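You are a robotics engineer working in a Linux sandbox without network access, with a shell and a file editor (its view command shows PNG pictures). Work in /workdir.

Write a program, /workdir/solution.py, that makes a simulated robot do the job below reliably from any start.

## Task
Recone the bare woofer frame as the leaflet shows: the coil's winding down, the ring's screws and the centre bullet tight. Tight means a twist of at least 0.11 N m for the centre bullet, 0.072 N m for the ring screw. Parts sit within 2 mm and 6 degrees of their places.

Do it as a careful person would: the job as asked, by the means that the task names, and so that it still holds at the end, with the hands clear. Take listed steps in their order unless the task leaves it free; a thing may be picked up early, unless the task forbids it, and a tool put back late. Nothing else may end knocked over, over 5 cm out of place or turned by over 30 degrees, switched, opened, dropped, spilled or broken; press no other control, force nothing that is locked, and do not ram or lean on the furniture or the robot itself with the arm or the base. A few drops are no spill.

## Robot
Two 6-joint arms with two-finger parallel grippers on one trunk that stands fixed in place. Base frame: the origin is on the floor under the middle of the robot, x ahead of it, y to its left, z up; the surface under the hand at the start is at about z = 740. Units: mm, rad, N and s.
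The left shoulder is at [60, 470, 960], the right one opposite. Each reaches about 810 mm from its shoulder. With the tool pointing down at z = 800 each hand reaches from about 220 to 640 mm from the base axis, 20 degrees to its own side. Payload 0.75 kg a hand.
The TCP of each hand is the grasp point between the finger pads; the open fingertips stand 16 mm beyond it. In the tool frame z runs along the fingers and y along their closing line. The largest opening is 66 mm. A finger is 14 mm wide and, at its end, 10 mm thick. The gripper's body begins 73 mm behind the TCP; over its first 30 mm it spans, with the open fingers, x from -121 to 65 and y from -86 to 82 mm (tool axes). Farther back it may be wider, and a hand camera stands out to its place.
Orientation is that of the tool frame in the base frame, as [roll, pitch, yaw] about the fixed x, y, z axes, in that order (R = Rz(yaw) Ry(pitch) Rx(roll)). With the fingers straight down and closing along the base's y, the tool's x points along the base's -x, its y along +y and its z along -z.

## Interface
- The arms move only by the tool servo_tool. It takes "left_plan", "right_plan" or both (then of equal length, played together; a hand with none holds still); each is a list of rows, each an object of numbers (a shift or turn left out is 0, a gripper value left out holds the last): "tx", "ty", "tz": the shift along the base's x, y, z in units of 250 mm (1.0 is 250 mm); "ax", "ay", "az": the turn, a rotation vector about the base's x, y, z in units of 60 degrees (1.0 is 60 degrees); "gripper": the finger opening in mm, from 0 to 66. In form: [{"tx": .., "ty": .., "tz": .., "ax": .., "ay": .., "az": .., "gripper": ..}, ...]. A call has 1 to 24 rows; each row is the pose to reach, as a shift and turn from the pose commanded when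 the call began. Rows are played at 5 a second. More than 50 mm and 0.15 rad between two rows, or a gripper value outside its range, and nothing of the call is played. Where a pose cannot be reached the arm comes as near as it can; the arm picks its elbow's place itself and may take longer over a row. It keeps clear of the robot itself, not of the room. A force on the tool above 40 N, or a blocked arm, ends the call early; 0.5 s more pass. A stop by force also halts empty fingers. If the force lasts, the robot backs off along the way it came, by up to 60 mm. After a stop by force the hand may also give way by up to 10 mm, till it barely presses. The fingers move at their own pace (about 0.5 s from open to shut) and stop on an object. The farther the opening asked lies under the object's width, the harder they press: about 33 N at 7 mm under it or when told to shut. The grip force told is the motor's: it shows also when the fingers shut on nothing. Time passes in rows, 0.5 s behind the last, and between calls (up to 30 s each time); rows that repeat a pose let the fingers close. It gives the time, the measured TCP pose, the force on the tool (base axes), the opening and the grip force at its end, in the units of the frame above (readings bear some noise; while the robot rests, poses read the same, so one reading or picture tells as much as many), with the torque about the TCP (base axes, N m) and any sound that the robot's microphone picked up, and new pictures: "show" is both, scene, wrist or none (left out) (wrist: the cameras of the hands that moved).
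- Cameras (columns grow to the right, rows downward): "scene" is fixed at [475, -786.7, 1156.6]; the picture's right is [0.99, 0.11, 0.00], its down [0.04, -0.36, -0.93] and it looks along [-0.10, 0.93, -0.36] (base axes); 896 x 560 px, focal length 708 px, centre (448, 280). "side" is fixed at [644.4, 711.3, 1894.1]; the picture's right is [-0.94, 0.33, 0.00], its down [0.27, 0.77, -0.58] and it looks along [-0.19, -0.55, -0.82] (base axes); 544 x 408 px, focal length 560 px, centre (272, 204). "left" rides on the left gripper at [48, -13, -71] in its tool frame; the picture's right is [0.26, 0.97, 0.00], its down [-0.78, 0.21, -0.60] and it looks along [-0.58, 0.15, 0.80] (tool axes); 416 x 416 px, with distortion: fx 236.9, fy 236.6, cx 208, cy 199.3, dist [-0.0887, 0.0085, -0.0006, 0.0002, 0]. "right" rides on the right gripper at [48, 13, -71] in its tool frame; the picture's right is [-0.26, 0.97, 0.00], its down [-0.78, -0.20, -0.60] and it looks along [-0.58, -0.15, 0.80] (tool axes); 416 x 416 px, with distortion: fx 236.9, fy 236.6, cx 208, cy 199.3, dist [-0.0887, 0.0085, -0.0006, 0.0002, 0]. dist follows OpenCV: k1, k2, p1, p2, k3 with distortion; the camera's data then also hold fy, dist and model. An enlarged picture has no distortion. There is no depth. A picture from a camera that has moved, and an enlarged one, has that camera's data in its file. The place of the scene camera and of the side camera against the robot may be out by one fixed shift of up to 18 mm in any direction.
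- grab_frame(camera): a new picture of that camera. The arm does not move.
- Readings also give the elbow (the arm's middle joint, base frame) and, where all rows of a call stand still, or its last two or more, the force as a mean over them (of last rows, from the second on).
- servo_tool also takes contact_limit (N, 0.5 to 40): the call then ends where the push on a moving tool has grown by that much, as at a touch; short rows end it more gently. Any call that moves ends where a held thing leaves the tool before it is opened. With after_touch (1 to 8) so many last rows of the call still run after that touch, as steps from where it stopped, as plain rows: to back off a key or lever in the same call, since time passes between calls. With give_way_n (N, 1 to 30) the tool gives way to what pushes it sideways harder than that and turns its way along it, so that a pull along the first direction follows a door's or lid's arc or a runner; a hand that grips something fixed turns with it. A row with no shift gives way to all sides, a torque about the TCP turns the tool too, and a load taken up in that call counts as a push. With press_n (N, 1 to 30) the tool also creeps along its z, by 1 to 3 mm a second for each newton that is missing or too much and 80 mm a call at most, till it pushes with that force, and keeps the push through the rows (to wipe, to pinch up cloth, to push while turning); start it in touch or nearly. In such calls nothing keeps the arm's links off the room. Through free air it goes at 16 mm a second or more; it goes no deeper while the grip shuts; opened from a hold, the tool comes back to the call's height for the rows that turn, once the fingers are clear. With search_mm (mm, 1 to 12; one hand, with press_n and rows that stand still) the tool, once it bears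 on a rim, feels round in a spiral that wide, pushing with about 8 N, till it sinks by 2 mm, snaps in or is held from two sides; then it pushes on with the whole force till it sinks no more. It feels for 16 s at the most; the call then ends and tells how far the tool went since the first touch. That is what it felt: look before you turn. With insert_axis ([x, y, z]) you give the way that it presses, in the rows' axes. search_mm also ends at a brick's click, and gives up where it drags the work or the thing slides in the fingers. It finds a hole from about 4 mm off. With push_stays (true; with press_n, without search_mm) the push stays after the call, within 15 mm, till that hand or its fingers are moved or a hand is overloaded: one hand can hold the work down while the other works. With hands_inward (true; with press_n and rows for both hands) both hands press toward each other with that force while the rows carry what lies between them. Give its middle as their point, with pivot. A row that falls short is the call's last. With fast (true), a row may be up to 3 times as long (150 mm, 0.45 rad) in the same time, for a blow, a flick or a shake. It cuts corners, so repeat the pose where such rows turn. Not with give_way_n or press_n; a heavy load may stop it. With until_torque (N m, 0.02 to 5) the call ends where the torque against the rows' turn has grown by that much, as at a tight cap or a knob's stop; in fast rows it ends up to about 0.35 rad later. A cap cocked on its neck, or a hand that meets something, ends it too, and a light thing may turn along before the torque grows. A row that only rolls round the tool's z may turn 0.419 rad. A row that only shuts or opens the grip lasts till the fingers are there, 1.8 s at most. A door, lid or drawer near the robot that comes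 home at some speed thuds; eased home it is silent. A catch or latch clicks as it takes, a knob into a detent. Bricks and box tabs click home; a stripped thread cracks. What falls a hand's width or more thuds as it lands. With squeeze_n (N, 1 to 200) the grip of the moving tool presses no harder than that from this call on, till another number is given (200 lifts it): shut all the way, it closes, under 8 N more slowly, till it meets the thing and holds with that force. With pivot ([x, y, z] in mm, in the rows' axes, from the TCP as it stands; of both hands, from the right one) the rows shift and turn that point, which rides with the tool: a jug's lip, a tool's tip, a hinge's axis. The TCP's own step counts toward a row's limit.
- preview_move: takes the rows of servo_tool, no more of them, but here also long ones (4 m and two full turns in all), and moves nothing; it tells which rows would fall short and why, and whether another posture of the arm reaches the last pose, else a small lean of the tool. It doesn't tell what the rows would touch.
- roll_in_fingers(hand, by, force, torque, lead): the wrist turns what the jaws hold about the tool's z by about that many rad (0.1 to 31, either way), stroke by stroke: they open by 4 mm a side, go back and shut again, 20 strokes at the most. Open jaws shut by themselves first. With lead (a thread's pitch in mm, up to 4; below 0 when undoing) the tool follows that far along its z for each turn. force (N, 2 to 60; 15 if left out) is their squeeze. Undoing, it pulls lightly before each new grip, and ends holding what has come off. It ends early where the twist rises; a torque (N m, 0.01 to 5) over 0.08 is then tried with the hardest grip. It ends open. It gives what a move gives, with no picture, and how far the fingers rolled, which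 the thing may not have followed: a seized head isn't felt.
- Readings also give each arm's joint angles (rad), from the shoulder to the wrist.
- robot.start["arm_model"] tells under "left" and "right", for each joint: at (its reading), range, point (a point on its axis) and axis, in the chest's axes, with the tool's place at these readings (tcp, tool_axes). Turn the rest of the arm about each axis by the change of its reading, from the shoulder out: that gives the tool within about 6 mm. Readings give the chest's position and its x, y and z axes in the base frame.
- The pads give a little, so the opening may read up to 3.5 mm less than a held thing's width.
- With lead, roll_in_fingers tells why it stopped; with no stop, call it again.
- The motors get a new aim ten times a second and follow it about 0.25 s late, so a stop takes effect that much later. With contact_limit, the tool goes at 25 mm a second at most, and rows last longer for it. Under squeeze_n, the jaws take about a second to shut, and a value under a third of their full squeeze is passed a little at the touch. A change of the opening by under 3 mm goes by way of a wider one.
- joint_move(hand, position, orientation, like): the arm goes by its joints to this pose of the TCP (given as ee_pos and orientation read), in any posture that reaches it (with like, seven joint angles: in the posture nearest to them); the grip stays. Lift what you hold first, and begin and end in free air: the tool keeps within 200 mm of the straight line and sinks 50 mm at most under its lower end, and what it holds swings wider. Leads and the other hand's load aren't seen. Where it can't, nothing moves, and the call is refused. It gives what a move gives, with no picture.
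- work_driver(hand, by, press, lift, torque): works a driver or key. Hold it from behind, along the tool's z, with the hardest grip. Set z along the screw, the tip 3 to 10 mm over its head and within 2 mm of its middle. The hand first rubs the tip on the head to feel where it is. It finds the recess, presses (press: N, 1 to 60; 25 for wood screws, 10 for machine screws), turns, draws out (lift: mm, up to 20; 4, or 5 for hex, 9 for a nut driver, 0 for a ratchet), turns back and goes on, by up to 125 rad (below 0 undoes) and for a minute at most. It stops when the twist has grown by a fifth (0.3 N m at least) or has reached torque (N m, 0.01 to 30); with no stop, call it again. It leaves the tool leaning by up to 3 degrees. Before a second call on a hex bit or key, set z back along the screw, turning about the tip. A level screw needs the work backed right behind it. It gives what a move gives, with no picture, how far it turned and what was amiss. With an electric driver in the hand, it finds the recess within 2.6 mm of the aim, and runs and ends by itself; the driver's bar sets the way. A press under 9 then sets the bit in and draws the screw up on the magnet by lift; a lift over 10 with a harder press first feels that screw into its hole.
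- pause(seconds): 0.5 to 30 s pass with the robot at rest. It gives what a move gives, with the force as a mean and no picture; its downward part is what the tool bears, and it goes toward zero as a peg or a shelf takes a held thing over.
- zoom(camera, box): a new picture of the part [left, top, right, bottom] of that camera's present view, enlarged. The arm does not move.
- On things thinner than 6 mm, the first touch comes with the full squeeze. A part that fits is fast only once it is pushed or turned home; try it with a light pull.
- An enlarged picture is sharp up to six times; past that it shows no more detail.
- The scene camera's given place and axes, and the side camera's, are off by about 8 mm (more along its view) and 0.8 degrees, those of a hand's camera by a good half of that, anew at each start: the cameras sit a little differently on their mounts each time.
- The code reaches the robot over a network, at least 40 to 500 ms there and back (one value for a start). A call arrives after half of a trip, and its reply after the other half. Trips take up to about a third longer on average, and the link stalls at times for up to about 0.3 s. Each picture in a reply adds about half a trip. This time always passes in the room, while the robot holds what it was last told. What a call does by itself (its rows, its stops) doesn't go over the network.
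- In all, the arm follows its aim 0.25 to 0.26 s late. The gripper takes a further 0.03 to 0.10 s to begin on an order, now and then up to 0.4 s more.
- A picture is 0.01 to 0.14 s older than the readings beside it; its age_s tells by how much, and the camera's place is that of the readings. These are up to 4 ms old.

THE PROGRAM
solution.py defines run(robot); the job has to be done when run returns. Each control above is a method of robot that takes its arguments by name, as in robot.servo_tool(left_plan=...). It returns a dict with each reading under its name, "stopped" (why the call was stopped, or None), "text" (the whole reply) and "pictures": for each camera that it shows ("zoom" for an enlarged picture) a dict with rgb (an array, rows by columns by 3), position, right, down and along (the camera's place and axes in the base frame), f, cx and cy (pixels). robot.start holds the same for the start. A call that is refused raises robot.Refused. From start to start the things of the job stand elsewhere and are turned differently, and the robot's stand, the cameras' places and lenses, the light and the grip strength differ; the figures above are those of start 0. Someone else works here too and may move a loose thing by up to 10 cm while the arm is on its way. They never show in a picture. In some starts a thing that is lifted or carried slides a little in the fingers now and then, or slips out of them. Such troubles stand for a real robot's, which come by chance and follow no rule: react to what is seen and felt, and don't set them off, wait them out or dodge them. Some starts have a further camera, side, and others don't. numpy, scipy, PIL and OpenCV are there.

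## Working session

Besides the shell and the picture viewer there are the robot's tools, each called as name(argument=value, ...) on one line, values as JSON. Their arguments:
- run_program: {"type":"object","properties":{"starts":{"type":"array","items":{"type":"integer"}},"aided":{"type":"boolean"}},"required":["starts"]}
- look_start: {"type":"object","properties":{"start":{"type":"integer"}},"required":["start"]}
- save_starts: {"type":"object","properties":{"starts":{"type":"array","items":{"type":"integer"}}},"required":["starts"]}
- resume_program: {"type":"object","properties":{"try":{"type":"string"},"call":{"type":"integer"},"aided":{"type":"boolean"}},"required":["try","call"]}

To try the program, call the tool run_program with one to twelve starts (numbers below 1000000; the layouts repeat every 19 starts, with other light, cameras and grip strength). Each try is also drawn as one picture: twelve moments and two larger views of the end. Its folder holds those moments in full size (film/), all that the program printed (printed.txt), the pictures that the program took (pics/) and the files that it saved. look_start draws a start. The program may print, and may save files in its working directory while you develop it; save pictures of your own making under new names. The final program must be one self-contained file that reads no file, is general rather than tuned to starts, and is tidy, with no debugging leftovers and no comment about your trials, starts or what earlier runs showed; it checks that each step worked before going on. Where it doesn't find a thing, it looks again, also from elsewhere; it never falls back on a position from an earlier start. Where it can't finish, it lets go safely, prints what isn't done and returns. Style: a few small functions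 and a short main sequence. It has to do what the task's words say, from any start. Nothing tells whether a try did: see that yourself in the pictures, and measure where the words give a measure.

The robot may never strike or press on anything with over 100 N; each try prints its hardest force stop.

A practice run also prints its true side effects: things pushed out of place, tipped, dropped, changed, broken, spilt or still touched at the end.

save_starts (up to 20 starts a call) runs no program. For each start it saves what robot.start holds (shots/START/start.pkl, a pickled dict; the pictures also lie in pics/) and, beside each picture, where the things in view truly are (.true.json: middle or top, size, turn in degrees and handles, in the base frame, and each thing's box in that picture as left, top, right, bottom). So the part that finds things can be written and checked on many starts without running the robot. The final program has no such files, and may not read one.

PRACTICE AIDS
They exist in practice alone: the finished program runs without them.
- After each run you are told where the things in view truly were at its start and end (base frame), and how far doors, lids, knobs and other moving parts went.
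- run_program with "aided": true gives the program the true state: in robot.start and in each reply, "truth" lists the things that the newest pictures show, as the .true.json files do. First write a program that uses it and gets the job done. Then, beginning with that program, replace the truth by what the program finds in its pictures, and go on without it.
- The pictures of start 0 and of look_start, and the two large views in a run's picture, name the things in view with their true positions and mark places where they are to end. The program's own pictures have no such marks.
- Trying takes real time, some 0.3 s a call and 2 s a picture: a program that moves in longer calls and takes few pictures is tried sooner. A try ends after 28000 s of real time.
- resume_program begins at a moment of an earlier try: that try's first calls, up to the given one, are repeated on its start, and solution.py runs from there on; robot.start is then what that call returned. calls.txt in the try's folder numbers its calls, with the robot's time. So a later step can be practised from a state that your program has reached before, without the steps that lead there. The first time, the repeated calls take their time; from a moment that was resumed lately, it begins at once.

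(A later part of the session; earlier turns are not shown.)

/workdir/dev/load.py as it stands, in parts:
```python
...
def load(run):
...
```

run_program(starts=[114,133,152,171], aided=true)

```text
start 114: the program ran to its end; ended at 359 s after 156 calls; force stops 0; side effects: none; picture: runs/034_start114/film.png
truly, at the start (base frame, mm): bare woofer frame middle [360.0, -36.0, 776.0], turned -84.0 degrees; voice coil middle [370.0, 334.0, 760.0], turned 162.0 degrees; spider ring middle [331.0, 232.0, 754.0], turned -90.0 degrees; paper cone middle [498.0, 288.0, 754.0], turned -97.0 degrees; clamp ring middle [356.0, -216.0, 744.0], turned -88.0 degrees; centre bullet middle [605.0, -185.0, 777.0], turned -32.0 degrees; ring screw middle [470.0, -179.0, 749.0], turned -28.0 degrees; ring screw middle [520.0, 70.0, 749.0], turned -96.0 degrees; ring screw middle [472.0, -54.0, 749.0], turned 24.0 degrees; ring screw middle [468.0, -250.0, 749.0], turned -104.0 degrees; electric cross screwdriver middle [549.0, -248.0, 899.0], turned -90.0 degrees; cross screwdriver middle [550.0, -334.0, 841.0], turned -90.0 degrees; way bar (green end pushed in: it drives in; red: o middle [544.0, -248.0, 848.0], slid to 5.0 (shut -5.0, open 5.0); electric cross screwdriver shaft middle [550.0, -248.0, 795.0], turned to -0.0 degrees (shut 0.0, open 360.0); scrap tray middle [420.0, -590.0, 754.0], turned -90.0 degrees
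truly, at the end (base frame, mm): bare woofer frame middle [360.0, -35.0, 776.0], turned -84.0 degrees; voice coil middle [370.0, 334.0, 760.0], turned 162.0 degrees; spider ring middle [331.0, 232.0, 754.0], turned -90.0 degrees; paper cone middle [498.0, 288.0, 754.0], turned -97.0 degrees; clamp ring middle [356.0, -216.0, 744.0], turned -88.0 degrees; centre bullet middle [360.0, -34.0, 807.0], turned 17.0 degrees; ring screw middle [470.0, -179.0, 749.0], turned -28.0 degrees; ring screw middle [520.0, 70.0, 749.0], turned -96.0 degrees; ring screw middle [472.0, -54.0, 749.0], turned 24.0 degrees; ring screw middle [468.0, -250.0, 749.0], turned -104.0 degrees; cross screwdriver middle [550.0, -334.0, 841.0], turned -90.0 degrees; electric cross screwdriver middle [549.0, -248.0, 899.0], turned -90.0 degrees; way bar (green end pushed in: it drives in; red: o middle [544.0, -248.0, 848.0], slid to 5.0 (shut -5.0, open 5.0); scrap tray middle [420.0, -590.0, 754.0], turned -90.0 degrees; electric cross screwdriver shaft middle [550.0, -248.0, 795.0], turned to -0.0 degrees (shut 0.0, open 360.0)
truly, parts that move: way bar (green end pushed in: it drives in; red: o slides from -5 (shut) to 5 (open) mm: 5 at the start, 5 to 5 on the way, 5 at the end; electric cross screwdriver shaft turns from 0 (shut) to 360 (open) degrees: -0 at the start, -0 to -0 on the way, -0 at the end

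start 133: the program ran to its end; ended at 361 s after 178 calls; force stops 0; side effects: none; picture: runs/034_start133/film.png
truly, at the start (base frame, mm): bare woofer frame middle [360.0, -36.0, 776.0], turned -84.0 degrees; voice coil middle [370.0, 334.0, 760.0], turned 162.0 degrees; spider ring middle [331.0, 232.0, 754.0], turned -90.0 degrees; paper cone middle [498.0, 288.0, 754.0], turned -97.0 degrees; clamp ring middle [356.0, -216.0, 744.0], turned -88.0 degrees; centre bullet middle [605.0, -185.0, 777.0], turned -32.0 degrees; ring screw middle [470.0, -179.0, 749.0], turned -28.0 degrees; ring screw middle [520.0, 70.0, 749.0], turned -96.0 degrees; ring screw middle [472.0, -54.0, 749.0], turned 24.0 degrees; ring screw middle [468.0, -250.0, 749.0], turned -104.0 degrees; electric cross screwdriver middle [549.0, -248.0, 899.0], turned -90.0 degrees; way bar (green end pushed in: it drives in; red: o middle [544.0, -248.0, 848.0], slid to 5.0 (shut -5.0, open 5.0); cross screwdriver middle [550.0, -334.0, 841.0], turned -90.0 degrees; electric cross screwdriver shaft middle [550.0, -248.0, 795.0], turned to -0.0 degrees (shut 0.0, open 360.0)
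truly, at the end (base frame, mm): bare woofer frame middle [363.0, -32.0, 776.0], turned -83.0 degrees; voice coil middle [370.0, 334.0, 760.0], turned 162.0 degrees; spider ring middle [331.0, 232.0, 754.0], turned -90.0 degrees; paper cone middle [498.0, 288.0, 754.0], turned -97.0 degrees; clamp ring middle [356.0, -216.0, 744.0], turned -88.0 degrees; centre bullet middle [363.0, -32.0, 807.0], turned 14.0 degrees; ring screw middle [470.0, -179.0, 749.0], turned -28.0 degrees; ring screw middle [520.0, 70.0, 749.0], turned -96.0 degrees; ring screw middle [472.0, -54.0, 749.0], turned 24.0 degrees; ring screw middle [468.0, -250.0, 749.0], turned -104.0 degrees; cross screwdriver middle [550.0, -334.0, 841.0], turned -90.0 degrees; electric cross screwdriver middle [549.0, -248.0, 899.0], turned -90.0 degrees; scrap tray middle [420.0, -590.0, 754.0], turned -90.0 degrees; way bar (green end pushed in: it drives in; red: o middle [544.0, -248.0, 848.0], slid to 5.0 (shut -5.0, open 5.0)
truly, parts that move: way bar (green end pushed in: it drives in; red: o slides from -5 (shut) to 5 (open) mm: 5 at the start, 5 to 5 on the way, 5 at the end; electric cross screwdriver shaft turns from 0 (shut) to 360 (open) degrees: -0 at the start, -0 to -0 on the way, -0 at the end

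start 152: the program ran to its end; ended at 388 s after 158 calls; force stops 0; side effects: none; picture: runs/034_start152/film.png
truly, at the start (base frame, mm): bare woofer frame middle [360.0, -36.0, 776.0], turned -84.0 degrees; voice coil middle [370.0, 334.0, 760.0], turned 162.0 degrees; spider ring middle [331.0, 232.0, 754.0], turned -90.0 degrees; paper cone middle [498.0, 288.0, 754.0], turned -97.0 degrees; clamp ring middle [356.0, -216.0, 744.0], turned -88.0 degrees; centre bullet middle [605.0, -185.0, 777.0], turned -32.0 degrees; ring screw middle [470.0, -179.0, 749.0], turned -28.0 degrees; ring screw middle [520.0, 70.0, 749.0], turned -96.0 degrees; ring screw middle [472.0, -54.0, 749.0], turned 24.0 degrees; ring screw middle [468.0, -250.0, 749.0], turned -104.0 degrees; electric cross screwdriver middle [549.0, -248.0, 899.0], turned -90.0 degrees; way bar (green end pushed in: it drives in; red: o middle [544.0, -248.0, 848.0], slid to 5.0 (shut -5.0, open 5.0); cross screwdriver middle [550.0, -334.0, 841.0], turned -90.0 degrees; electric cross screwdriver shaft middle [550.0, -248.0, 795.0], turned to -0.0 degrees (shut 0.0, open 360.0)
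truly, at the end (base frame, mm): bare woofer frame middle [361.0, -34.0, 776.0], turned -84.0 degrees; voice coil middle [370.0, 334.0, 760.0], turned 162.0 degrees; spider ring middle [331.0, 232.0, 754.0], turned -90.0 degrees; paper cone middle [498.0, 288.0, 754.0], turned -97.0 degrees; clamp ring middle [356.0, -216.0, 744.0], turned -88.0 degrees; centre bullet middle [361.0, -34.0, 807.0], turned 25.0 degrees; ring screw middle [470.0, -179.0, 749.0], turned -28.0 degrees; ring screw middle [520.0, 70.0, 749.0], turned -96.0 degrees; ring screw middle [472.0, -54.0, 749.0], turned 24.0 degrees; ring screw middle [468.0, -250.0, 749.0], turned -104.0 degrees; cross screwdriver middle [550.0, -334.0, 841.0], turned -90.0 degrees; electric cross screwdriver middle [549.0, -248.0, 899.0], turned -90.0 degrees; way bar (green end pushed in: it drives in; red: o middle [544.0, -248.0, 848.0], slid to 5.0 (shut -5.0, open 5.0); scrap tray middle [420.0, -590.0, 754.0], turned -90.0 degrees; electric cross screwdriver shaft middle [550.0, -248.0, 795.0], turned to -0.0 degrees (shut 0.0, open 360.0)
truly, parts that move: way bar (green end pushed in: it drives in; red: o slides from -5 (shut) to 5 (open) mm: 5 at the start, 5 to 5 on the way, 5 at the end; electric cross screwdriver shaft turns from 0 (shut) to 360 (open) degrees: -0 at the start, -0 to -0 on the way, -0 at the end

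start 171: the program ran to its end; ended at 359 s after 157 calls; force stops 0; side effects: none; picture: runs/034_start171/film.png
truly, at the start (base frame, mm): bare woofer frame middle [360.0, -36.0, 776.0], turned -84.0 degrees; voice coil middle [370.0, 334.0, 760.0], turned 162.0 degrees; spider ring middle [331.0, 232.0, 754.0], turned -90.0 degrees; paper cone middle [498.0, 288.0, 754.0], turned -97.0 degrees; clamp ring middle [356.0, -216.0, 744.0], turned -88.0 degrees; centre bullet middle [605.0, -185.0, 777.0], turned -32.0 degrees; ring screw middle [470.0, -179.0, 749.0], turned -28.0 degrees; ring screw middle [520.0, 70.0, 749.0], turned -96.0 degrees; ring screw middle [472.0, -54.0, 749.0], turned 24.0 degrees; ring screw middle [468.0, -250.0, 749.0], turned -104.0 degrees; electric cross screwdriver middle [549.0, -248.0, 899.0], turned -90.0 degrees; way bar (green end pushed in: it drives in; red: o middle [544.0, -248.0, 848.0], slid to 5.0 (shut -5.0, open 5.0); cross screwdriver middle [550.0, -334.0, 841.0], turned -90.0 degrees; electric cross screwdriver shaft middle [550.0, -248.0, 795.0], turned to -0.0 degrees (shut 0.0, open 360.0)
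truly, at the end (base frame, mm): bare woofer frame middle [360.0, -35.0, 776.0], turned -84.0 degrees; voice coil middle [370.0, 334.0, 760.0], turned 162.0 degrees; spider ring middle [331.0, 232.0, 754.0], turned -90.0 degrees; paper cone middle [498.0, 288.0, 754.0], turned -97.0 degrees; clamp ring middle [356.0, -216.0, 744.0], turned -88.0 degrees; centre bullet middle [360.0, -35.0, 807.0], turned 15.0 degrees; ring screw middle [470.0, -179.0, 749.0], turned -28.0 degrees; ring screw middle [520.0, 70.0, 749.0], turned -96.0 degrees; ring screw middle [472.0, -54.0, 749.0], turned 24.0 degrees; ring screw middle [468.0, -250.0, 749.0], turned -104.0 degrees; cross screwdriver middle [550.0, -334.0, 841.0], turned -90.0 degrees; electric cross screwdriver middle [549.0, -248.0, 899.0], turned -90.0 degrees; way bar (green end pushed in: it drives in; red: o middle [544.0, -248.0, 848.0], slid to 5.0 (shut -5.0, open 5.0); scrap tray middle [420.0, -590.0, 754.0], turned -90.0 degrees; electric cross screwdriver shaft middle [550.0, -248.0, 795.0], turned to -0.0 degrees (shut 0.0, open 360.0)
truly, parts that move: way bar (green end pushed in: it drives in; red: o slides from -5 (shut) to 5 (open) mm: 5 at the start, 5 to 5 on the way, 5 at the end; electric cross screwdriver shaft turns from 0 (shut) to 360 (open) degrees: -0 at the start, -0 to -0 on the way, -0 at the end
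```

```bash
cd /workdir; for s in 114 133; do echo == $s; sed -n '/> plan/,$p' runs/034_start$s/out.txt | cut -c1-210; done; for s in 152 171; do echo == $s;  sed -n '/> plan/,$p' runs/034_start$s/out.txt | grep -v "^      c" | cut -c1-210; done
```

```text
== 114
> plan 108 t 262.4 w 298 cpu 53
< plan right bullet [ 606.5 -186.5  777. ] t0 tilt 32 span 583 place 0
> pick 108 t 262.4 w 367 cpu 88 right bullet [ 606.5 -186.5  777. ] t0
  fit pick bullet [111] [-1.08  2.26  0.  ] [0.  0.  0.2] 0.66 at [ 605.4 -184.2  777. ] true [605.0, -185.0, 777.0] y-32 t0
  fit pick bullet [113] [ 0.58 -0.22  0.  ] [ 0.   0.  -0.1] 0.5 at [ 606.  -184.5  777. ] true [605.0, -185.0, 777.0] y-32 t0
      c 114 4.9 [-6.5  7.3 17.3] 0.9 [-23. -18.   2.] 16
      c 115 5.0 [-5.3  4.6 14.5] 0.6 [-19. -14.   3.] 18
      c 116 4.0 [-5.1  3.4  9. ] 0.4 [-20. -15.   4.] 19
      c 117 3.6 [-3.1  2.8  5.8] 0.2 [-24. -18.   3.] 17
      c 118 3.6 [-2.5  1.5  3.2] 0.1 [-20. -15.   4.] 16
      c 119 4.2 [-0.9 -0.2 -0.9] 0.2 [-22. -16.   4.] 19
    approach pick -0.45
    grip 120 28.6 17.2
    grip 121 21.4 19.0
  fit gauge_grip bullet [123] [ 0.4  -0.5   0.83] [-0.5  0.2 -0.3] 0.94 at [ 615.6 -183.2  811.1] true [617.0, -184.0, 809.0] y-27 t29
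  fit gauge_grip bullet [123] [ 1.   -0.54  2.72] [-0.3  0.  -0.2] 0.72 at [ 616.1 -183.4  809.9] true [617.0, -184.0, 809.0] y-27 t29
  fit gauge_grip bullet [123] [ 3.29 -0.73  1.83] [0.1 0.  0. ] 0.62 at [ 618.4 -183.9  806.1] true [617.0, -184.0, 809.0] y-27 t29
  fit gauge_grip bullet [123] [0. 0. 0.] [0. 0. 0.] 0.0 at [ 615.1 -183.1  801.2] true [617.0, -184.0, 809.0] y-27 t29
> insert 124 t 315.9 w 410 cpu 90 right
  fit watch_woofer/s frame [126] [ 0.03 -0.06  0.  ] [ 0.  0. -0.] 0.85 at [358.3 -35.1 776. ] true [360.0, -36.0, 776.0] y-84 t0
  fit watch_woofer frame [126, 127] [ 0.04 -0.03  0.  ] [0. 0. 0.] 0.77 at [358.4 -35.5 776. ] true [360.0, -36.0, 776.0] y-84 t0
  fit gauge_grip bullet [128, 129] [-0.49 -1.   -1.34] [-0.3 -0.2  0. ] 0.75 at [358.7 -40.4 874.9] true [360.0, -41.0, 875.0] y16 t1
  fit gauge_grip bullet [128, 129] [-0.51 -0.97  1.6 ] [-0.3 -0.2  0. ] 0.78 at [358.7 -40.4 874.8] true [360.0, -41.0, 875.0] y16 t1
  fit gauge_grip bullet [128, 129] [-0.5  -0.93  4.51] [-0.1 -0.2  0. ] 0.72 at [358.8 -40.5 874.8] true [360.0, -41.0, 875.0] y16 t1
  fit gauge_grip bullet [128, 129] [-0.17 -1.8   3.77] [-0.5 -0.5  0.1] 0.52 at [358.9 -41.  871. ] true [360.0, -41.0, 875.0] y16 t1
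  fit gauge_grip bullet [131] [0.4  0.19 0.18] [ 0.2 -0.1  0. ] 0.98 at [358.7 -35.8 849.5] true [360.0, -36.0, 848.0] y17 t0
  fit gauge_grip bullet [131] [0.35 0.34 1.24] [ 0.1  0.2 -0. ] 0.75 at [358.9 -35.5 847.5] true [360.0, -36.0, 848.0] y17 t0
  fit gauge_grip bullet [131] [0.37 0.49 1.05] [-0.   0.5 -0.1] 0.76 at [359.  -35.3 844.3] true [360.0, -36.0, 848.0] y17 t0
  fit gauge_grip bullet [131] [-0.71 -1.69  0.74] [ 0.2 -0.3  0.1] 0.46 at [357.5 -37.6 841. ] true [360.0, -36.0, 848.0] y17 t0
      c 132 4.9 [ 0.4  0.2 14.9] 0.4 [3. 2. 5.] 18
      c 133 5.0 [-1.5 -2.3  7.2] 0.3 [-10. -17.  -0.] 15
      c 134 3.6 [-2.5 -3.1  4. ] 0.8 [ -9. -17.   0.] 13
      c 135 4.0 [-1.4 -1.8 -1.4] 0.9 [-11. -22.   0.] 16
    approach insert -1.43
      c 136 2.7 [ 0.4  1.9 20.7] 0.1 [-5. -8.  2.] 14
      c 137 3.0 [ 0.9  2.7 18.7] 0.3 [2. 4. 4.] 13
      c 138 2.7 [-0.4  0.4 12.8] 0.2 [4. 7. 4.] 9
      c 139 2.6 [-0.3  0.7 10.8] 0.3 [3. 6. 4.] 10
      c 140 2.8 [-0.4  0.3  9.9] 0.2 [-4. -3.  4.] 15
      c 141 2.6 [0.1 0.4 9. ] 0.3 [1. 3. 5.] 17
      c 142 2.4 [-0.2 -0.5  5.4] 0.1 [-5. -7.  3.] 15
      c 143 2.8 [0.1 0.3 3.5] 0.1 [0. 1. 6.] 21
      c 144 2.2 [ 0.3 -0.2  1.2] 0.1 [-2. -3.  6.] 24
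      c 145 2.1 [ 0.5 -0.1  1.1] 0.1 [0. 3. 8.] 30
      c 146 2.0 [ 0.7 -0.1  0.9] 0.3 [ 6. 12. 13.] 42
    approach insert 0.86
> sighted 150 t 348.6 w 455 cpu 93 right bullet
  fit watch_woofer/s frame [150] [ 0.01 -0.03  0.  ] [ 0.   0.  -0.4] 0.84 at [358.2 -33.9 776. ] true [360.0, -35.0, 776.0] y-84 t0
  fit watch_woofer frame [150, 151] [ 0.3  -0.55  0.  ] [0. 0. 0.] 0.74 at [358.5 -34.5 776. ] true [360.0, -35.0, 776.0] y-84 t0
  fit sighted bullet [152, 153] [-0.25 -0.83  1.07] [-0.6  0.5 -0. ] 0.9 at [358.6 -34.9 808.1] true [360.0, -34.0, 807.0] y17 t0
< sighted bullet [358.6 -34.9 808.1] t1
END t 359.3 w 469
== 133
> plan 108 t 248.4 w 305 cpu 57
< plan right bullet [ 606.5 -183.5  777. ] t0 tilt 32 span 585 place 0
> pick 108 t 248.4 w 376 cpu 93 right bullet [ 606.5 -183.5  777. ] t0
  fit pick bullet [111] [-1.45 -1.03  0.  ] [ 0.   0.  -1.5] 0.86 at [ 605.1 -184.5  777. ] true [605.0, -185.0, 777.0] y-32 t0
  fit pick bullet [113] [0.55 0.34 0.  ] [ 0.   0.  -1.1] 0.62 at [ 605.6 -184.2  777. ] true [605.0, -185.0, 777.0] y-32 t0
      c 114 4.5 [-6.8  6.4 19.6] 1.2 [-24. -18.   3.] 21
      c 115 4.3 [-5.6  5.9 15.6] 0.8 [-19. -16.   3.] 17
      c 116 4.4 [-5.   5.  12.6] 0.6 [-14.  -9.   3.] 14
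      c 117 4.8 [-3.8  2.8  8. ] 0.5 [-20. -16.   5.] 23
      c 118 4.7 [-2.   2.1  3.1] 0.1 [-25. -19.   3.] 19
      c 119 4.2 [-0.3  0.   0.6] 0.2 [-14. -10.   5.] 23
    approach pick 0.63
    grip 120 28.4 17.0
    grip 121 27.8 17.4
  fit gauge_grip bullet [123] [ 1.34 -0.6  -1.79] [-0.1  0.9 -0.4] 0.66 at [ 615.5 -182.3  807.9] true [614.0, -183.0, 806.0] y-32 t22
  fit gauge_grip bullet [123] [ 0.72 -0.58  0.95] [-0.   1.5 -0.6] 0.67 at [ 615.2 -182.3  807.8] true [614.0, -183.0, 806.0] y-32 t22
  fit gauge_grip bullet [123] [-2.6  -1.09 -2.09] [-0.3 -0.  -0.1] 0.45 at [ 611.  -182.8  801.3] true [614.0, -183.0, 806.0] y-32 t22
  fit gauge_grip bullet [123] [-1.35 -1.34 -1.48] [-0.2  0.1 -0.1] 0.5 at [ 612.3 -183.1  798.9] true [614.0, -183.0, 806.0] y-32 t22
> insert 124 t 300.0 w 416 cpu 95 right
  fit watch_woofer/s frame [127] [ 0.03 -0.04  0.  ] [ 0.   0.  -0.1] 0.88 at [358.7 -35.9 776. ] true [360.0, -36.0, 776.0] y-84 t0
  fit watch_woofer frame [127, 128] [0.17 0.25 0.  ] [ 0.   0.  -0.1] 0.84 at [358.7 -35.7 776. ] true [360.0, -36.0, 776.0] y-84 t0
  fit gauge_grip bullet [129, 130] [-0.95 -1.39 -1.41] [-0.  -0.6  0.1] 0.33 at [355.5 -39.  871.6] true [356.0, -39.0, 871.0] y15 t5
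  fit gauge_grip bullet [129, 130] [-0.81 -1.17  1.65] [ 0.1 -0.7  0.2] 0.32 at [355.6 -38.9 871.6] true [356.0, -39.0, 871.0] y15 t5
  fit gauge_grip bullet [129, 130] [-1.99 -2.6  -1.41] [-0.6 -0.1 -0.1] 0.36 at [354.8 -39.8 865.6] true [356.0, -39.0, 871.0] y15 t5
  fit gauge_grip bullet [129, 130] [-2.14 -2.74  1.54] [-0.9  0.1 -0.2] 0.38 at [354.7 -39.8 865.5] true [356.0, -39.0, 871.0] y15 t5
  fit gauge_grip bullet [132] [0.8  0.39 0.79] [-0.6  0.4 -0.2] 0.82 at [358.2 -35.4 850.9] true [358.0, -37.0, 850.0] y15 t4
  fit gauge_grip bullet [132] [-1.46 -2.21  1.03] [ 0.1 -0.2  0.1] 0.54 at [355.5 -38.4 848.1] true [358.0, -37.0, 850.0] y15 t4
  fit gauge_grip bullet [132] [-1.26 -2.06  0.69] [-0.1 -0.2  0. ] 0.54 at [355.7 -38.2 844.8] true [358.0, -37.0, 850.0] y15 t4
  fit gauge_grip bullet [132] [-1.38 -1.92 -0.32] [ 0.2 -0.1  0. ] 0.47 at [355.7 -38.2 840.8] true [358.0, -37.0, 850.0] y15 t4
      c 133 4.2 [ 0.  -0.1 17. ] 0.5 [1. 4. 4.] 13
      c 134 4.2 [ 0.2  0.6 13.5] 0.4 [1. 4. 5.] 14
      c 135 4.5 [-0.3 -0.4  8.1] 0.4 [2. 4. 5.] 13
      c 136 4.0 [-0.   0.2  4.2] 0.2 [0. 2. 5.] 15
      c 137 4.2 [-0.2  0.3 -0.4] 0.1 [1. 3. 6.] 20
    approach insert -0.38
      c 138 2.8 [-0.4 -0.2 19.5] 0.2 [2. 3. 4.] 10
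      c 139 2.8 [-0.5 -0.2 17.7] 0.2 [1. 3. 4.] 13
      c 140 3.0 [-0.7 -0.8 13.7] 0.2 [1. 3. 4.] 13
      c 141 2.8 [-0.  -0.9 10.7] 0.2 [1. 1. 5.] 16
      c 142 2.7 [-0.6 -1.8  6.7] 0.4 [ -7. -10.   3.] 17
      c 143 2.4 [ 0.3 -2.   6.2] 0.4 [-11. -20.   4.] 27
      c 144 2.3 [ 1.4 -0.6  5.9] 0.3 [ -5. -10.   7.] 33
      c 145 2.9 [3.1 2.6 5.6] 0.7 [ 8. 14. 14.] 44
    approach insert 5.63
  fit watch_woofer/s frame [148] [ 0.02 -0.03  0.  ] [ 0.  0. -0.] 0.89 at [358.7 -35.9 776. ] true [360.0, -36.0, 776.0] y-84 t0
  fit watch_woofer frame [148, 149] [ 0.1 -0.1  0. ] [ 0.  0. -0.] 0.82 at [358.8 -35.9 776. ] true [360.0, -36.0, 776.0] y-84 t0
  fit gauge_grip bullet [150, 151] [-0.84 -3.16 -2.93] [-0.3 -1.7  0.3] 0.31 at [355.8 -40.5 872.4] true [357.0, -39.0, 875.0] y15 t7
  fit gauge_grip bullet [150, 151] [0. 0. 0.] [0. 0. 0.] 0.0 at [357.7 -37.5 872.3] true [357.0, -39.0, 875.0] y15 t7
  fit gauge_grip bullet [150, 151] [0. 0. 0.] [0. 0. 0.] 0.0 at [357.7 -37.5 869.3] true [357.0, -39.0, 875.0] y15 t7
  fit gauge_grip bullet [150, 151] [0. 0. 0.] [0. 0. 0.] 0.0 at [357.7 -37.5 866.3] true [357.0, -39.0, 875.0] y15 t7
  fit gauge_grip bullet [153] [-1.71 -2.06 -0.6 ] [-0.1 -0.3  0. ] 0.5 at [356.4 -37.9 851.5] true [360.0, -35.0, 854.0] y15 t7
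  fit gauge_grip bullet [153] [-1.65 -1.92 -0.81] [ 0.1 -0.2  0. ] 0.52 at [356.5 -37.8 848.3] true [360.0, -35.0, 854.0] y15 t7
  fit gauge_grip bullet [153] [-1.6 -1.8 -0.6] [ 0.2 -0.4  0.1] 0.49 at [356.4 -37.8 845.5] true [360.0, -35.0, 854.0] y15 t7
  fit gauge_grip bullet [153] [-1.59 -1.88  0.57] [-0.2 -0.5  0.1] 0.38 at [356.3 -37.6 843.7] true [360.0, -35.0, 854.0] y15 t7
      c 154 4.3 [-2.6 -3.1 13.8] 0.7 [-10. -17.  -0.] 14
      c 155 4.6 [-2.6 -2.7  9.2] 0.6 [-10. -19.   0.] 17
      c 156 4.5 [-1.4 -2.2  4. ] 0.7 [-13. -21.  -1.] 13
      c 157 3.9 [1.4 2.6 2.2] 0.6 [2. 4. 4.] 13
      c 158 2.3 [ 0.3  0.4 -2.7] 0.2 [4. 7. 4.] 7
    approach insert -2.63
      c 159 2.9 [-0.  -0.1 17.6] 0.2 [-10. -17.   0.] 16
      c 160 3.0 [ 0.5  0.4 16.9] 0.2 [-2. -2.  4.] 14
      c 161 2.9 [ 0.6  0.6 13.8] 0.3 [1. 2. 4.] 12
      c 162 2.8 [ 0.8  0.9 11.9] 0.3 [2. 5. 4.] 13
      c 163 3.0 [ 0.2 -0.1  7.7] 0.3 [3. 6. 4.] 10
      c 164 2.7 [0.4 0.7 6.7] 0.3 [1. 3. 5.] 15
      c 165 2.4 [-0.7 -1.3  1.6] 0.2 [ -9. -15.   1.] 17
      c 166 2.3 [-0.8 -1.9 -0.6] 0.5 [-10. -15.   1.] 14
      c 167 2.3 [-2.  -2.6 -2.9] 0.8 [ 4.  9. 11.] 38
    approach insert -3.06
> sighted 171 t 350.1 w 491 cpu 101 right bullet
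  fit watch_woofer/s frame [171] [ 0.05 -0.02  0.  ] [0.  0.  0.5] 0.9 at [361.4 -32.1 776. ] true [363.0, -32.0, 776.0] y-83 t0
  fit watch_woofer frame [171, 172] [0.15 0.09 0.  ] [0. 0. 0.] 0.83 at [361.6 -32.1 776. ] true [363.0, -32.0, 776.0] y-83 t0
  fit sighted bullet [173, 174] [-1.08 -0.62  1.38] [-0.6  1.1  0. ] 0.7 at [361.2 -32.3 808.4] true [363.0, -32.0, 807.0] y14 t0
< sighted bullet [361.2 -32.3 808.4] t1
END t 360.7 w 504
== 152
> plan 106 t 277.8 w 319 cpu 51
< plan right bullet [ 606.5 -182.   777. ] t0 tilt 32 span 586 place 0
> pick 106 t 277.8 w 389 cpu 92 right bullet [ 606.5 -182.   777. ] t0
  fit pick bullet [109] [-1.02 -1.79  0.  ] [0.  0.  0.1] 0.83 at [ 605.5 -183.8  777. ] true [605.0, -185.0, 777.0] y-32 t0
  fit pick bullet [111] [0.1  0.53 0.  ] [0.  0.  0.8] 0.57 at [ 605.6 -183.3  777. ] true [605.0, -185.0, 777.0] y-32 t0
    approach pick 0.54
    grip 118 28.6 19.1
    grip 119 28.6 18.6
  fit gauge_grip bullet [121] [0. 0. 0.] [0. 0. 0.] 0.0 at [ 613.3 -181.4  811. ] true [619.0, -184.0, 796.0] y-28 t23
  fit gauge_grip bullet [121] [-0.8  -0.2  -0.53] [ 1.2 -0.6  0.8] 0.36 at [ 612.1 -182.6  807.4] true [619.0, -184.0, 796.0] y-28 t23
  fit gauge_grip bullet [121] [-1.95 -1.26 -2.37] [0.9 0.8 0.1] 0.49 at [ 611.8 -183.2  802.9] true [619.0, -184.0, 796.0] y-28 t23
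  fit gauge_grip bullet [121] [-0.71 -1.31 -1.7 ] [1.  0.2 0.4] 0.5 at [ 612.7 -183.4  800.4] true [619.0, -184.0, 796.0] y-28 t23
> insert 122 t 333.4 w 432 cpu 93 right
  fit watch_woofer/s frame [125] [ 0.01 -0.02  0.  ] [0. 0. 0.] 0.9 at [358.3 -34.8 776. ] true [360.0, -36.0, 776.0] y-84 t0
  fit watch_woofer frame [125, 126] [-0.38  0.38  0.  ] [0. 0. 0.] 0.89 at [358.5 -35.  776. ] true [360.0, -36.0, 776.0] y-84 t0
  fit gauge_grip bullet [127, 128] [0. 0. 0.] [0. 0. 0.] 0.0 at [356.9 -37.  873. ] true [359.0, -35.0, 867.0] y25 t6
  fit gauge_grip bullet [127, 128] [0. 0. 0.] [0. 0. 0.] 0.0 at [356.9 -37.  870. ] true [359.0, -35.0, 867.0] y25 t6
  fit gauge_grip bullet [127, 128] [ 2.53 -3.   -1.9 ] [-1.7  0.9 -0.5] 0.32 at [360.  -38.9 865. ] true [359.0, -35.0, 867.0] y25 t6
  fit gauge_grip bullet [127, 128] [0. 0. 0.] [0. 0. 0.] 0.0 at [356.9 -37.  864. ] true [359.0, -35.0, 867.0] y25 t6
  fit gauge_grip bullet [130] [-2.69  3.04 -1.15] [-0.4  0.5 -0.2] 0.58 at [354.6 -33.2 843.9] true [356.0, -32.0, 846.0] y25 t4
  fit gauge_grip bullet [130] [-2.67  3.08  0.68] [-0.2  0.4 -0.1] 0.58 at [354.6 -33.3 842.7] true [356.0, -32.0, 846.0] y25 t4
  fit gauge_grip bullet [130] [ 1.26 -4.18  0.29] [-1.2 -0.6 -0.1] 0.42 at [357.9 -39.9 839.3] true [356.0, -32.0, 846.0] y25 t4
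  fit gauge_grip bullet [130] [-2.68  3.51  0.8 ] [0.5 0.3 0.1] 0.52 at [354.5 -33.3 836.8] true [356.0, -32.0, 846.0] y25 t4
    approach insert -0.34
    approach insert -1.66
> sighted 152 t 375.8 w 491 cpu 96 right bullet
  fit watch_woofer/s frame [152] [ 0.03 -0.04  0.  ] [0.  0.  0.1] 0.89 at [359.3 -33.5 776. ] true [361.0, -34.0, 776.0] y-84 t0
  fit watch_woofer frame [152, 153] [ 0.29 -0.22  0.  ] [ 0.  0. -0.] 0.87 at [359.5 -33.7 776. ] true [361.0, -34.0, 776.0] y-84 t0
  fit sighted bullet [154, 155] [-0.55 -0.72  1.7 ] [-0.6  0.5 -0. ] 0.8 at [359.3 -34.1 808.7] true [361.0, -34.0, 807.0] y25 t0
< sighted bullet [359.3 -34.1 808.7] t1
END t 388.1 w 505
== 171
> plan 108 t 260.7 w 313 cpu 53
< plan right bullet [ 606.5 -183.5  777. ] t0 tilt 32 span 585 place 0
> pick 108 t 260.7 w 384 cpu 92 right bullet [ 606.5 -183.5  777. ] t0
  fit pick bullet [111] [-1.03 -1.22  0.  ] [ 0.   0.  -0.3] 0.85 at [ 605.5 -184.7  777. ] true [605.0, -185.0, 777.0] y-32 t0
  fit pick bullet [113] [-0.17  0.25  0.  ] [0.  0.  0.1] 0.6 at [ 605.3 -184.5  777. ] true [605.0, -185.0, 777.0] y-32 t0
    approach pick 0.29
    grip 120 21.9 18.2
    grip 121 21.6 18.3
  fit gauge_grip bullet [123] [ 0.59 -1.82 -0.75] [-1.3  0.7 -0.9] 0.93 at [ 613.  -186.6  806. ] true [614.0, -187.0, 805.0] y-28 t28
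  fit gauge_grip bullet [123] [ 1.52 -1.93  0.76] [-1.1  0.1 -0.6] 0.75 at [ 613.5 -186.9  804.3] true [614.0, -187.0, 805.0] y-28 t28
  fit gauge_grip bullet [123] [ 2.56 -2.03  1.92] [-0.9  0.2 -0.5] 0.62 at [ 614.6 -187.2  802.5] true [614.0, -187.0, 805.0] y-28 t28
  fit gauge_grip bullet [123] [0. 0. 0.] [0. 0. 0.] 0.0 at [ 611.9 -185.8  797.6] true [614.0, -187.0, 805.0] y-28 t28
> insert 124 t 314.2 w 424 cpu 94 right
  fit watch_woofer/s frame [126] [ 0.01 -0.03  0.  ] [ 0.  0. -0.] 0.9 at [358.9 -36.1 776. ] true [360.0, -36.0, 776.0] y-84 t0
  fit watch_woofer frame [126, 127] [0.25 0.03 0.  ] [0. 0. 0.] 0.85 at [359.1 -35.9 776. ] true [360.0, -36.0, 776.0] y-84 t0
  fit gauge_grip bullet [128, 129] [-0.71 -0.4  -0.48] [-0. -0. -0.] 0.7 at [359.6 -38.1 872.4] true [360.0, -38.0, 871.0] y15 t1
  fit gauge_grip bullet [128, 129] [-0.71 -0.31  2.34] [0.7 0.1 0.1] 0.69 at [359.7 -38.4 872.2] true [360.0, -38.0, 871.0] y15 t1
  fit gauge_grip bullet [128, 129] [-0.77  0.26 -0.39] [1.5 0.1 0.2] 0.61 at [359.6 -38.4 866.4] true [360.0, -38.0, 871.0] y15 t1
  fit gauge_grip bullet [128, 129] [-0.8   0.29  2.58] [1.5 0.1 0.2] 0.54 at [359.6 -38.4 866.4] true [360.0, -38.0, 871.0] y15 t1
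  fit gauge_grip bullet [131] [0.44 0.12 0.05] [ 0. -0.  0.] 0.86 at [359.3 -37.6 850.1] true [360.0, -37.0, 849.0] y16 t0
  fit gauge_grip bullet [131] [0.4  0.3  1.28] [ 0.5 -0.   0.1] 0.83 at [359.3 -37.7 848.3] true [360.0, -37.0, 849.0] y16 t0
  fit gauge_grip bullet [131] [0.58 0.63 0.6 ] [-0.7  0.6 -0.2] 0.59 at [359.9 -36.6 844.6] true [360.0, -37.0, 849.0] y16 t0
  fit gauge_grip bullet [131] [0.51 0.86 1.32] [ 0.2  0.4 -0. ] 0.66 at [359.7 -37.  842.4] true [360.0, -37.0, 849.0] y16 t0
    approach insert -1.12
    approach insert 1.27
> sighted 151 t 347.7 w 473 cpu 97 right bullet
  fit watch_woofer/s frame [151] [ 0.   -0.03  0.  ] [ 0.   0.  -0.2] 0.91 at [358.6 -35.4 776. ] true [360.0, -35.0, 776.0] y-84 t0
  fit watch_woofer frame [151, 152] [-0.32  0.78  0.  ] [ 0.   0.  -0.1] 0.84 at [358.8 -35.2 776. ] true [360.0, -35.0, 776.0] y-84 t0
  fit sighted bullet [153, 154] [-0.42 -0.22  1.76] [-0.2  0.8  0. ] 0.81 at [358.8 -35.3 808.8] true [360.0, -35.0, 807.0] y15 t0
< sighted bullet [358.8 -35.3 808.8] t1
END t 358.8 w 487
```

```bash
cd /workdir && python3 - <<'EOF'
import pickle,numpy as np
for s in (114,133,152,171):
    log=pickle.load(open(f'runs/034_start{s}/log.pkl','rb'))
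    print(s,[(i,l[2].get('right_gripper_width'),l[2].get('right_finger_force')) for i,l in enumerate(log) if 116<=i<=140 and l[0]=='servo_tool'])
EOF
cat dev/sh2.py; python3 dev/sh2.py 034_start152:111,121,130 034_start133:123,132 034_start114:123
```

```text
114 [(116, 49.0, 0.1), (117, 49.0, 0.0), (118, 49.0, 0.0), (119, 49.0, 0.0), (120, 28.6, 17.2), (121, 21.4, 19.0), (122, 21.4, 19.2), (124, 21.4, 19.4), (125, 21.4, 19.2), (130, 21.4, 19.1), (132, 21.4, 18.8), (133, 21.4, 18.7), (134, 21.4, 19.4), (135, 21.4, 18.8), (136, 21.4, 19.1), (137, 21.4, 18.9), (138, 21.4, 18.7), (139, 21.4, 19.0), (140, 21.4, 18.8)]
133 [(116, 48.7, 0.0), (117, 48.7, 0.0), (118, 48.7, 0.1), (119, 48.7, 0.0), (120, 28.4, 17.0), (121, 27.8, 17.4), (122, 22.0, 19.1), (124, 22.0, 19.3), (125, 21.8, 18.0), (126, 21.8, 17.9), (131, 21.8, 17.7), (133, 21.8, 17.6), (134, 21.8, 18.7), (135, 21.8, 18.2), (136, 21.8, 17.9), (137, 21.8, 18.2), (138, 21.8, 18.4), (139, 21.8, 18.4), (140, 21.8, 18.4)]
152 [(116, 48.9, 0.0), (117, 48.9, 0.0), (118, 28.6, 19.1), (119, 28.6, 18.6), (120, 19.7, 17.7), (122, 19.7, 17.7), (123, 19.7, 18.0), (124, 19.7, 17.8), (129, 19.7, 17.8), (131, 19.7, 18.1), (132, 19.7, 17.6), (133, 19.7, 18.2), (134, 19.7, 18.3), (135, 19.7, 18.1), (136, 19.7, 17.9), (137, 19.7, 18.1), (138, 19.7, 18.3), (139, 19.7, 18.0), (140, 19.3, 17.9)]
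171 [(116, 49.2, 0.0), (117, 49.2, 0.0), (118, 49.2, 0.1), (119, 49.2, 0.2), (120, 21.9, 18.2), (121, 21.6, 18.3), (122, 21.6, 19.1), (124, 21.6, 18.8), (125, 21.6, 18.5), (130, 21.6, 18.8), (132, 21.6, 18.0), (133, 21.6, 19.1), (134, 21.6, 18.7), (135, 21.6, 19.1), (136, 21.6, 19.1), (137, 21.6, 18.8), (138, 21.6, 18.7), (139, 21.6, 18.1), (140, 21.6, 18.6)]
# sh2.py run:call[,call] ... : montage of views with their best tagged outline
exec(open('/workdir/dev/lib.py').read())
ims=[]
for item in sys.argv[1:]:
    run,calls=item.split(':'); log,arms,F,V,tags=session(run)
    for c in map(int,calls.split(',')):
        T=[t for t in tags if t[1]==c] or [('- - 0',c,None)]; t,_,at=T[0] if T[0][0].startswith('gauge') else max(T,key=lambda t:float(t[0].split()[-1]))
        im=draw(V[c],SH[t.split()[1]] if at is not None else None,at,1,edges=False); cv2.putText(im,f'{run[9:]} {t} {c}',(3,14),0,.5,(255,255,0)); ims.append(im)
mont(ims,'v/a.png',min(4,len(ims)),416)
```

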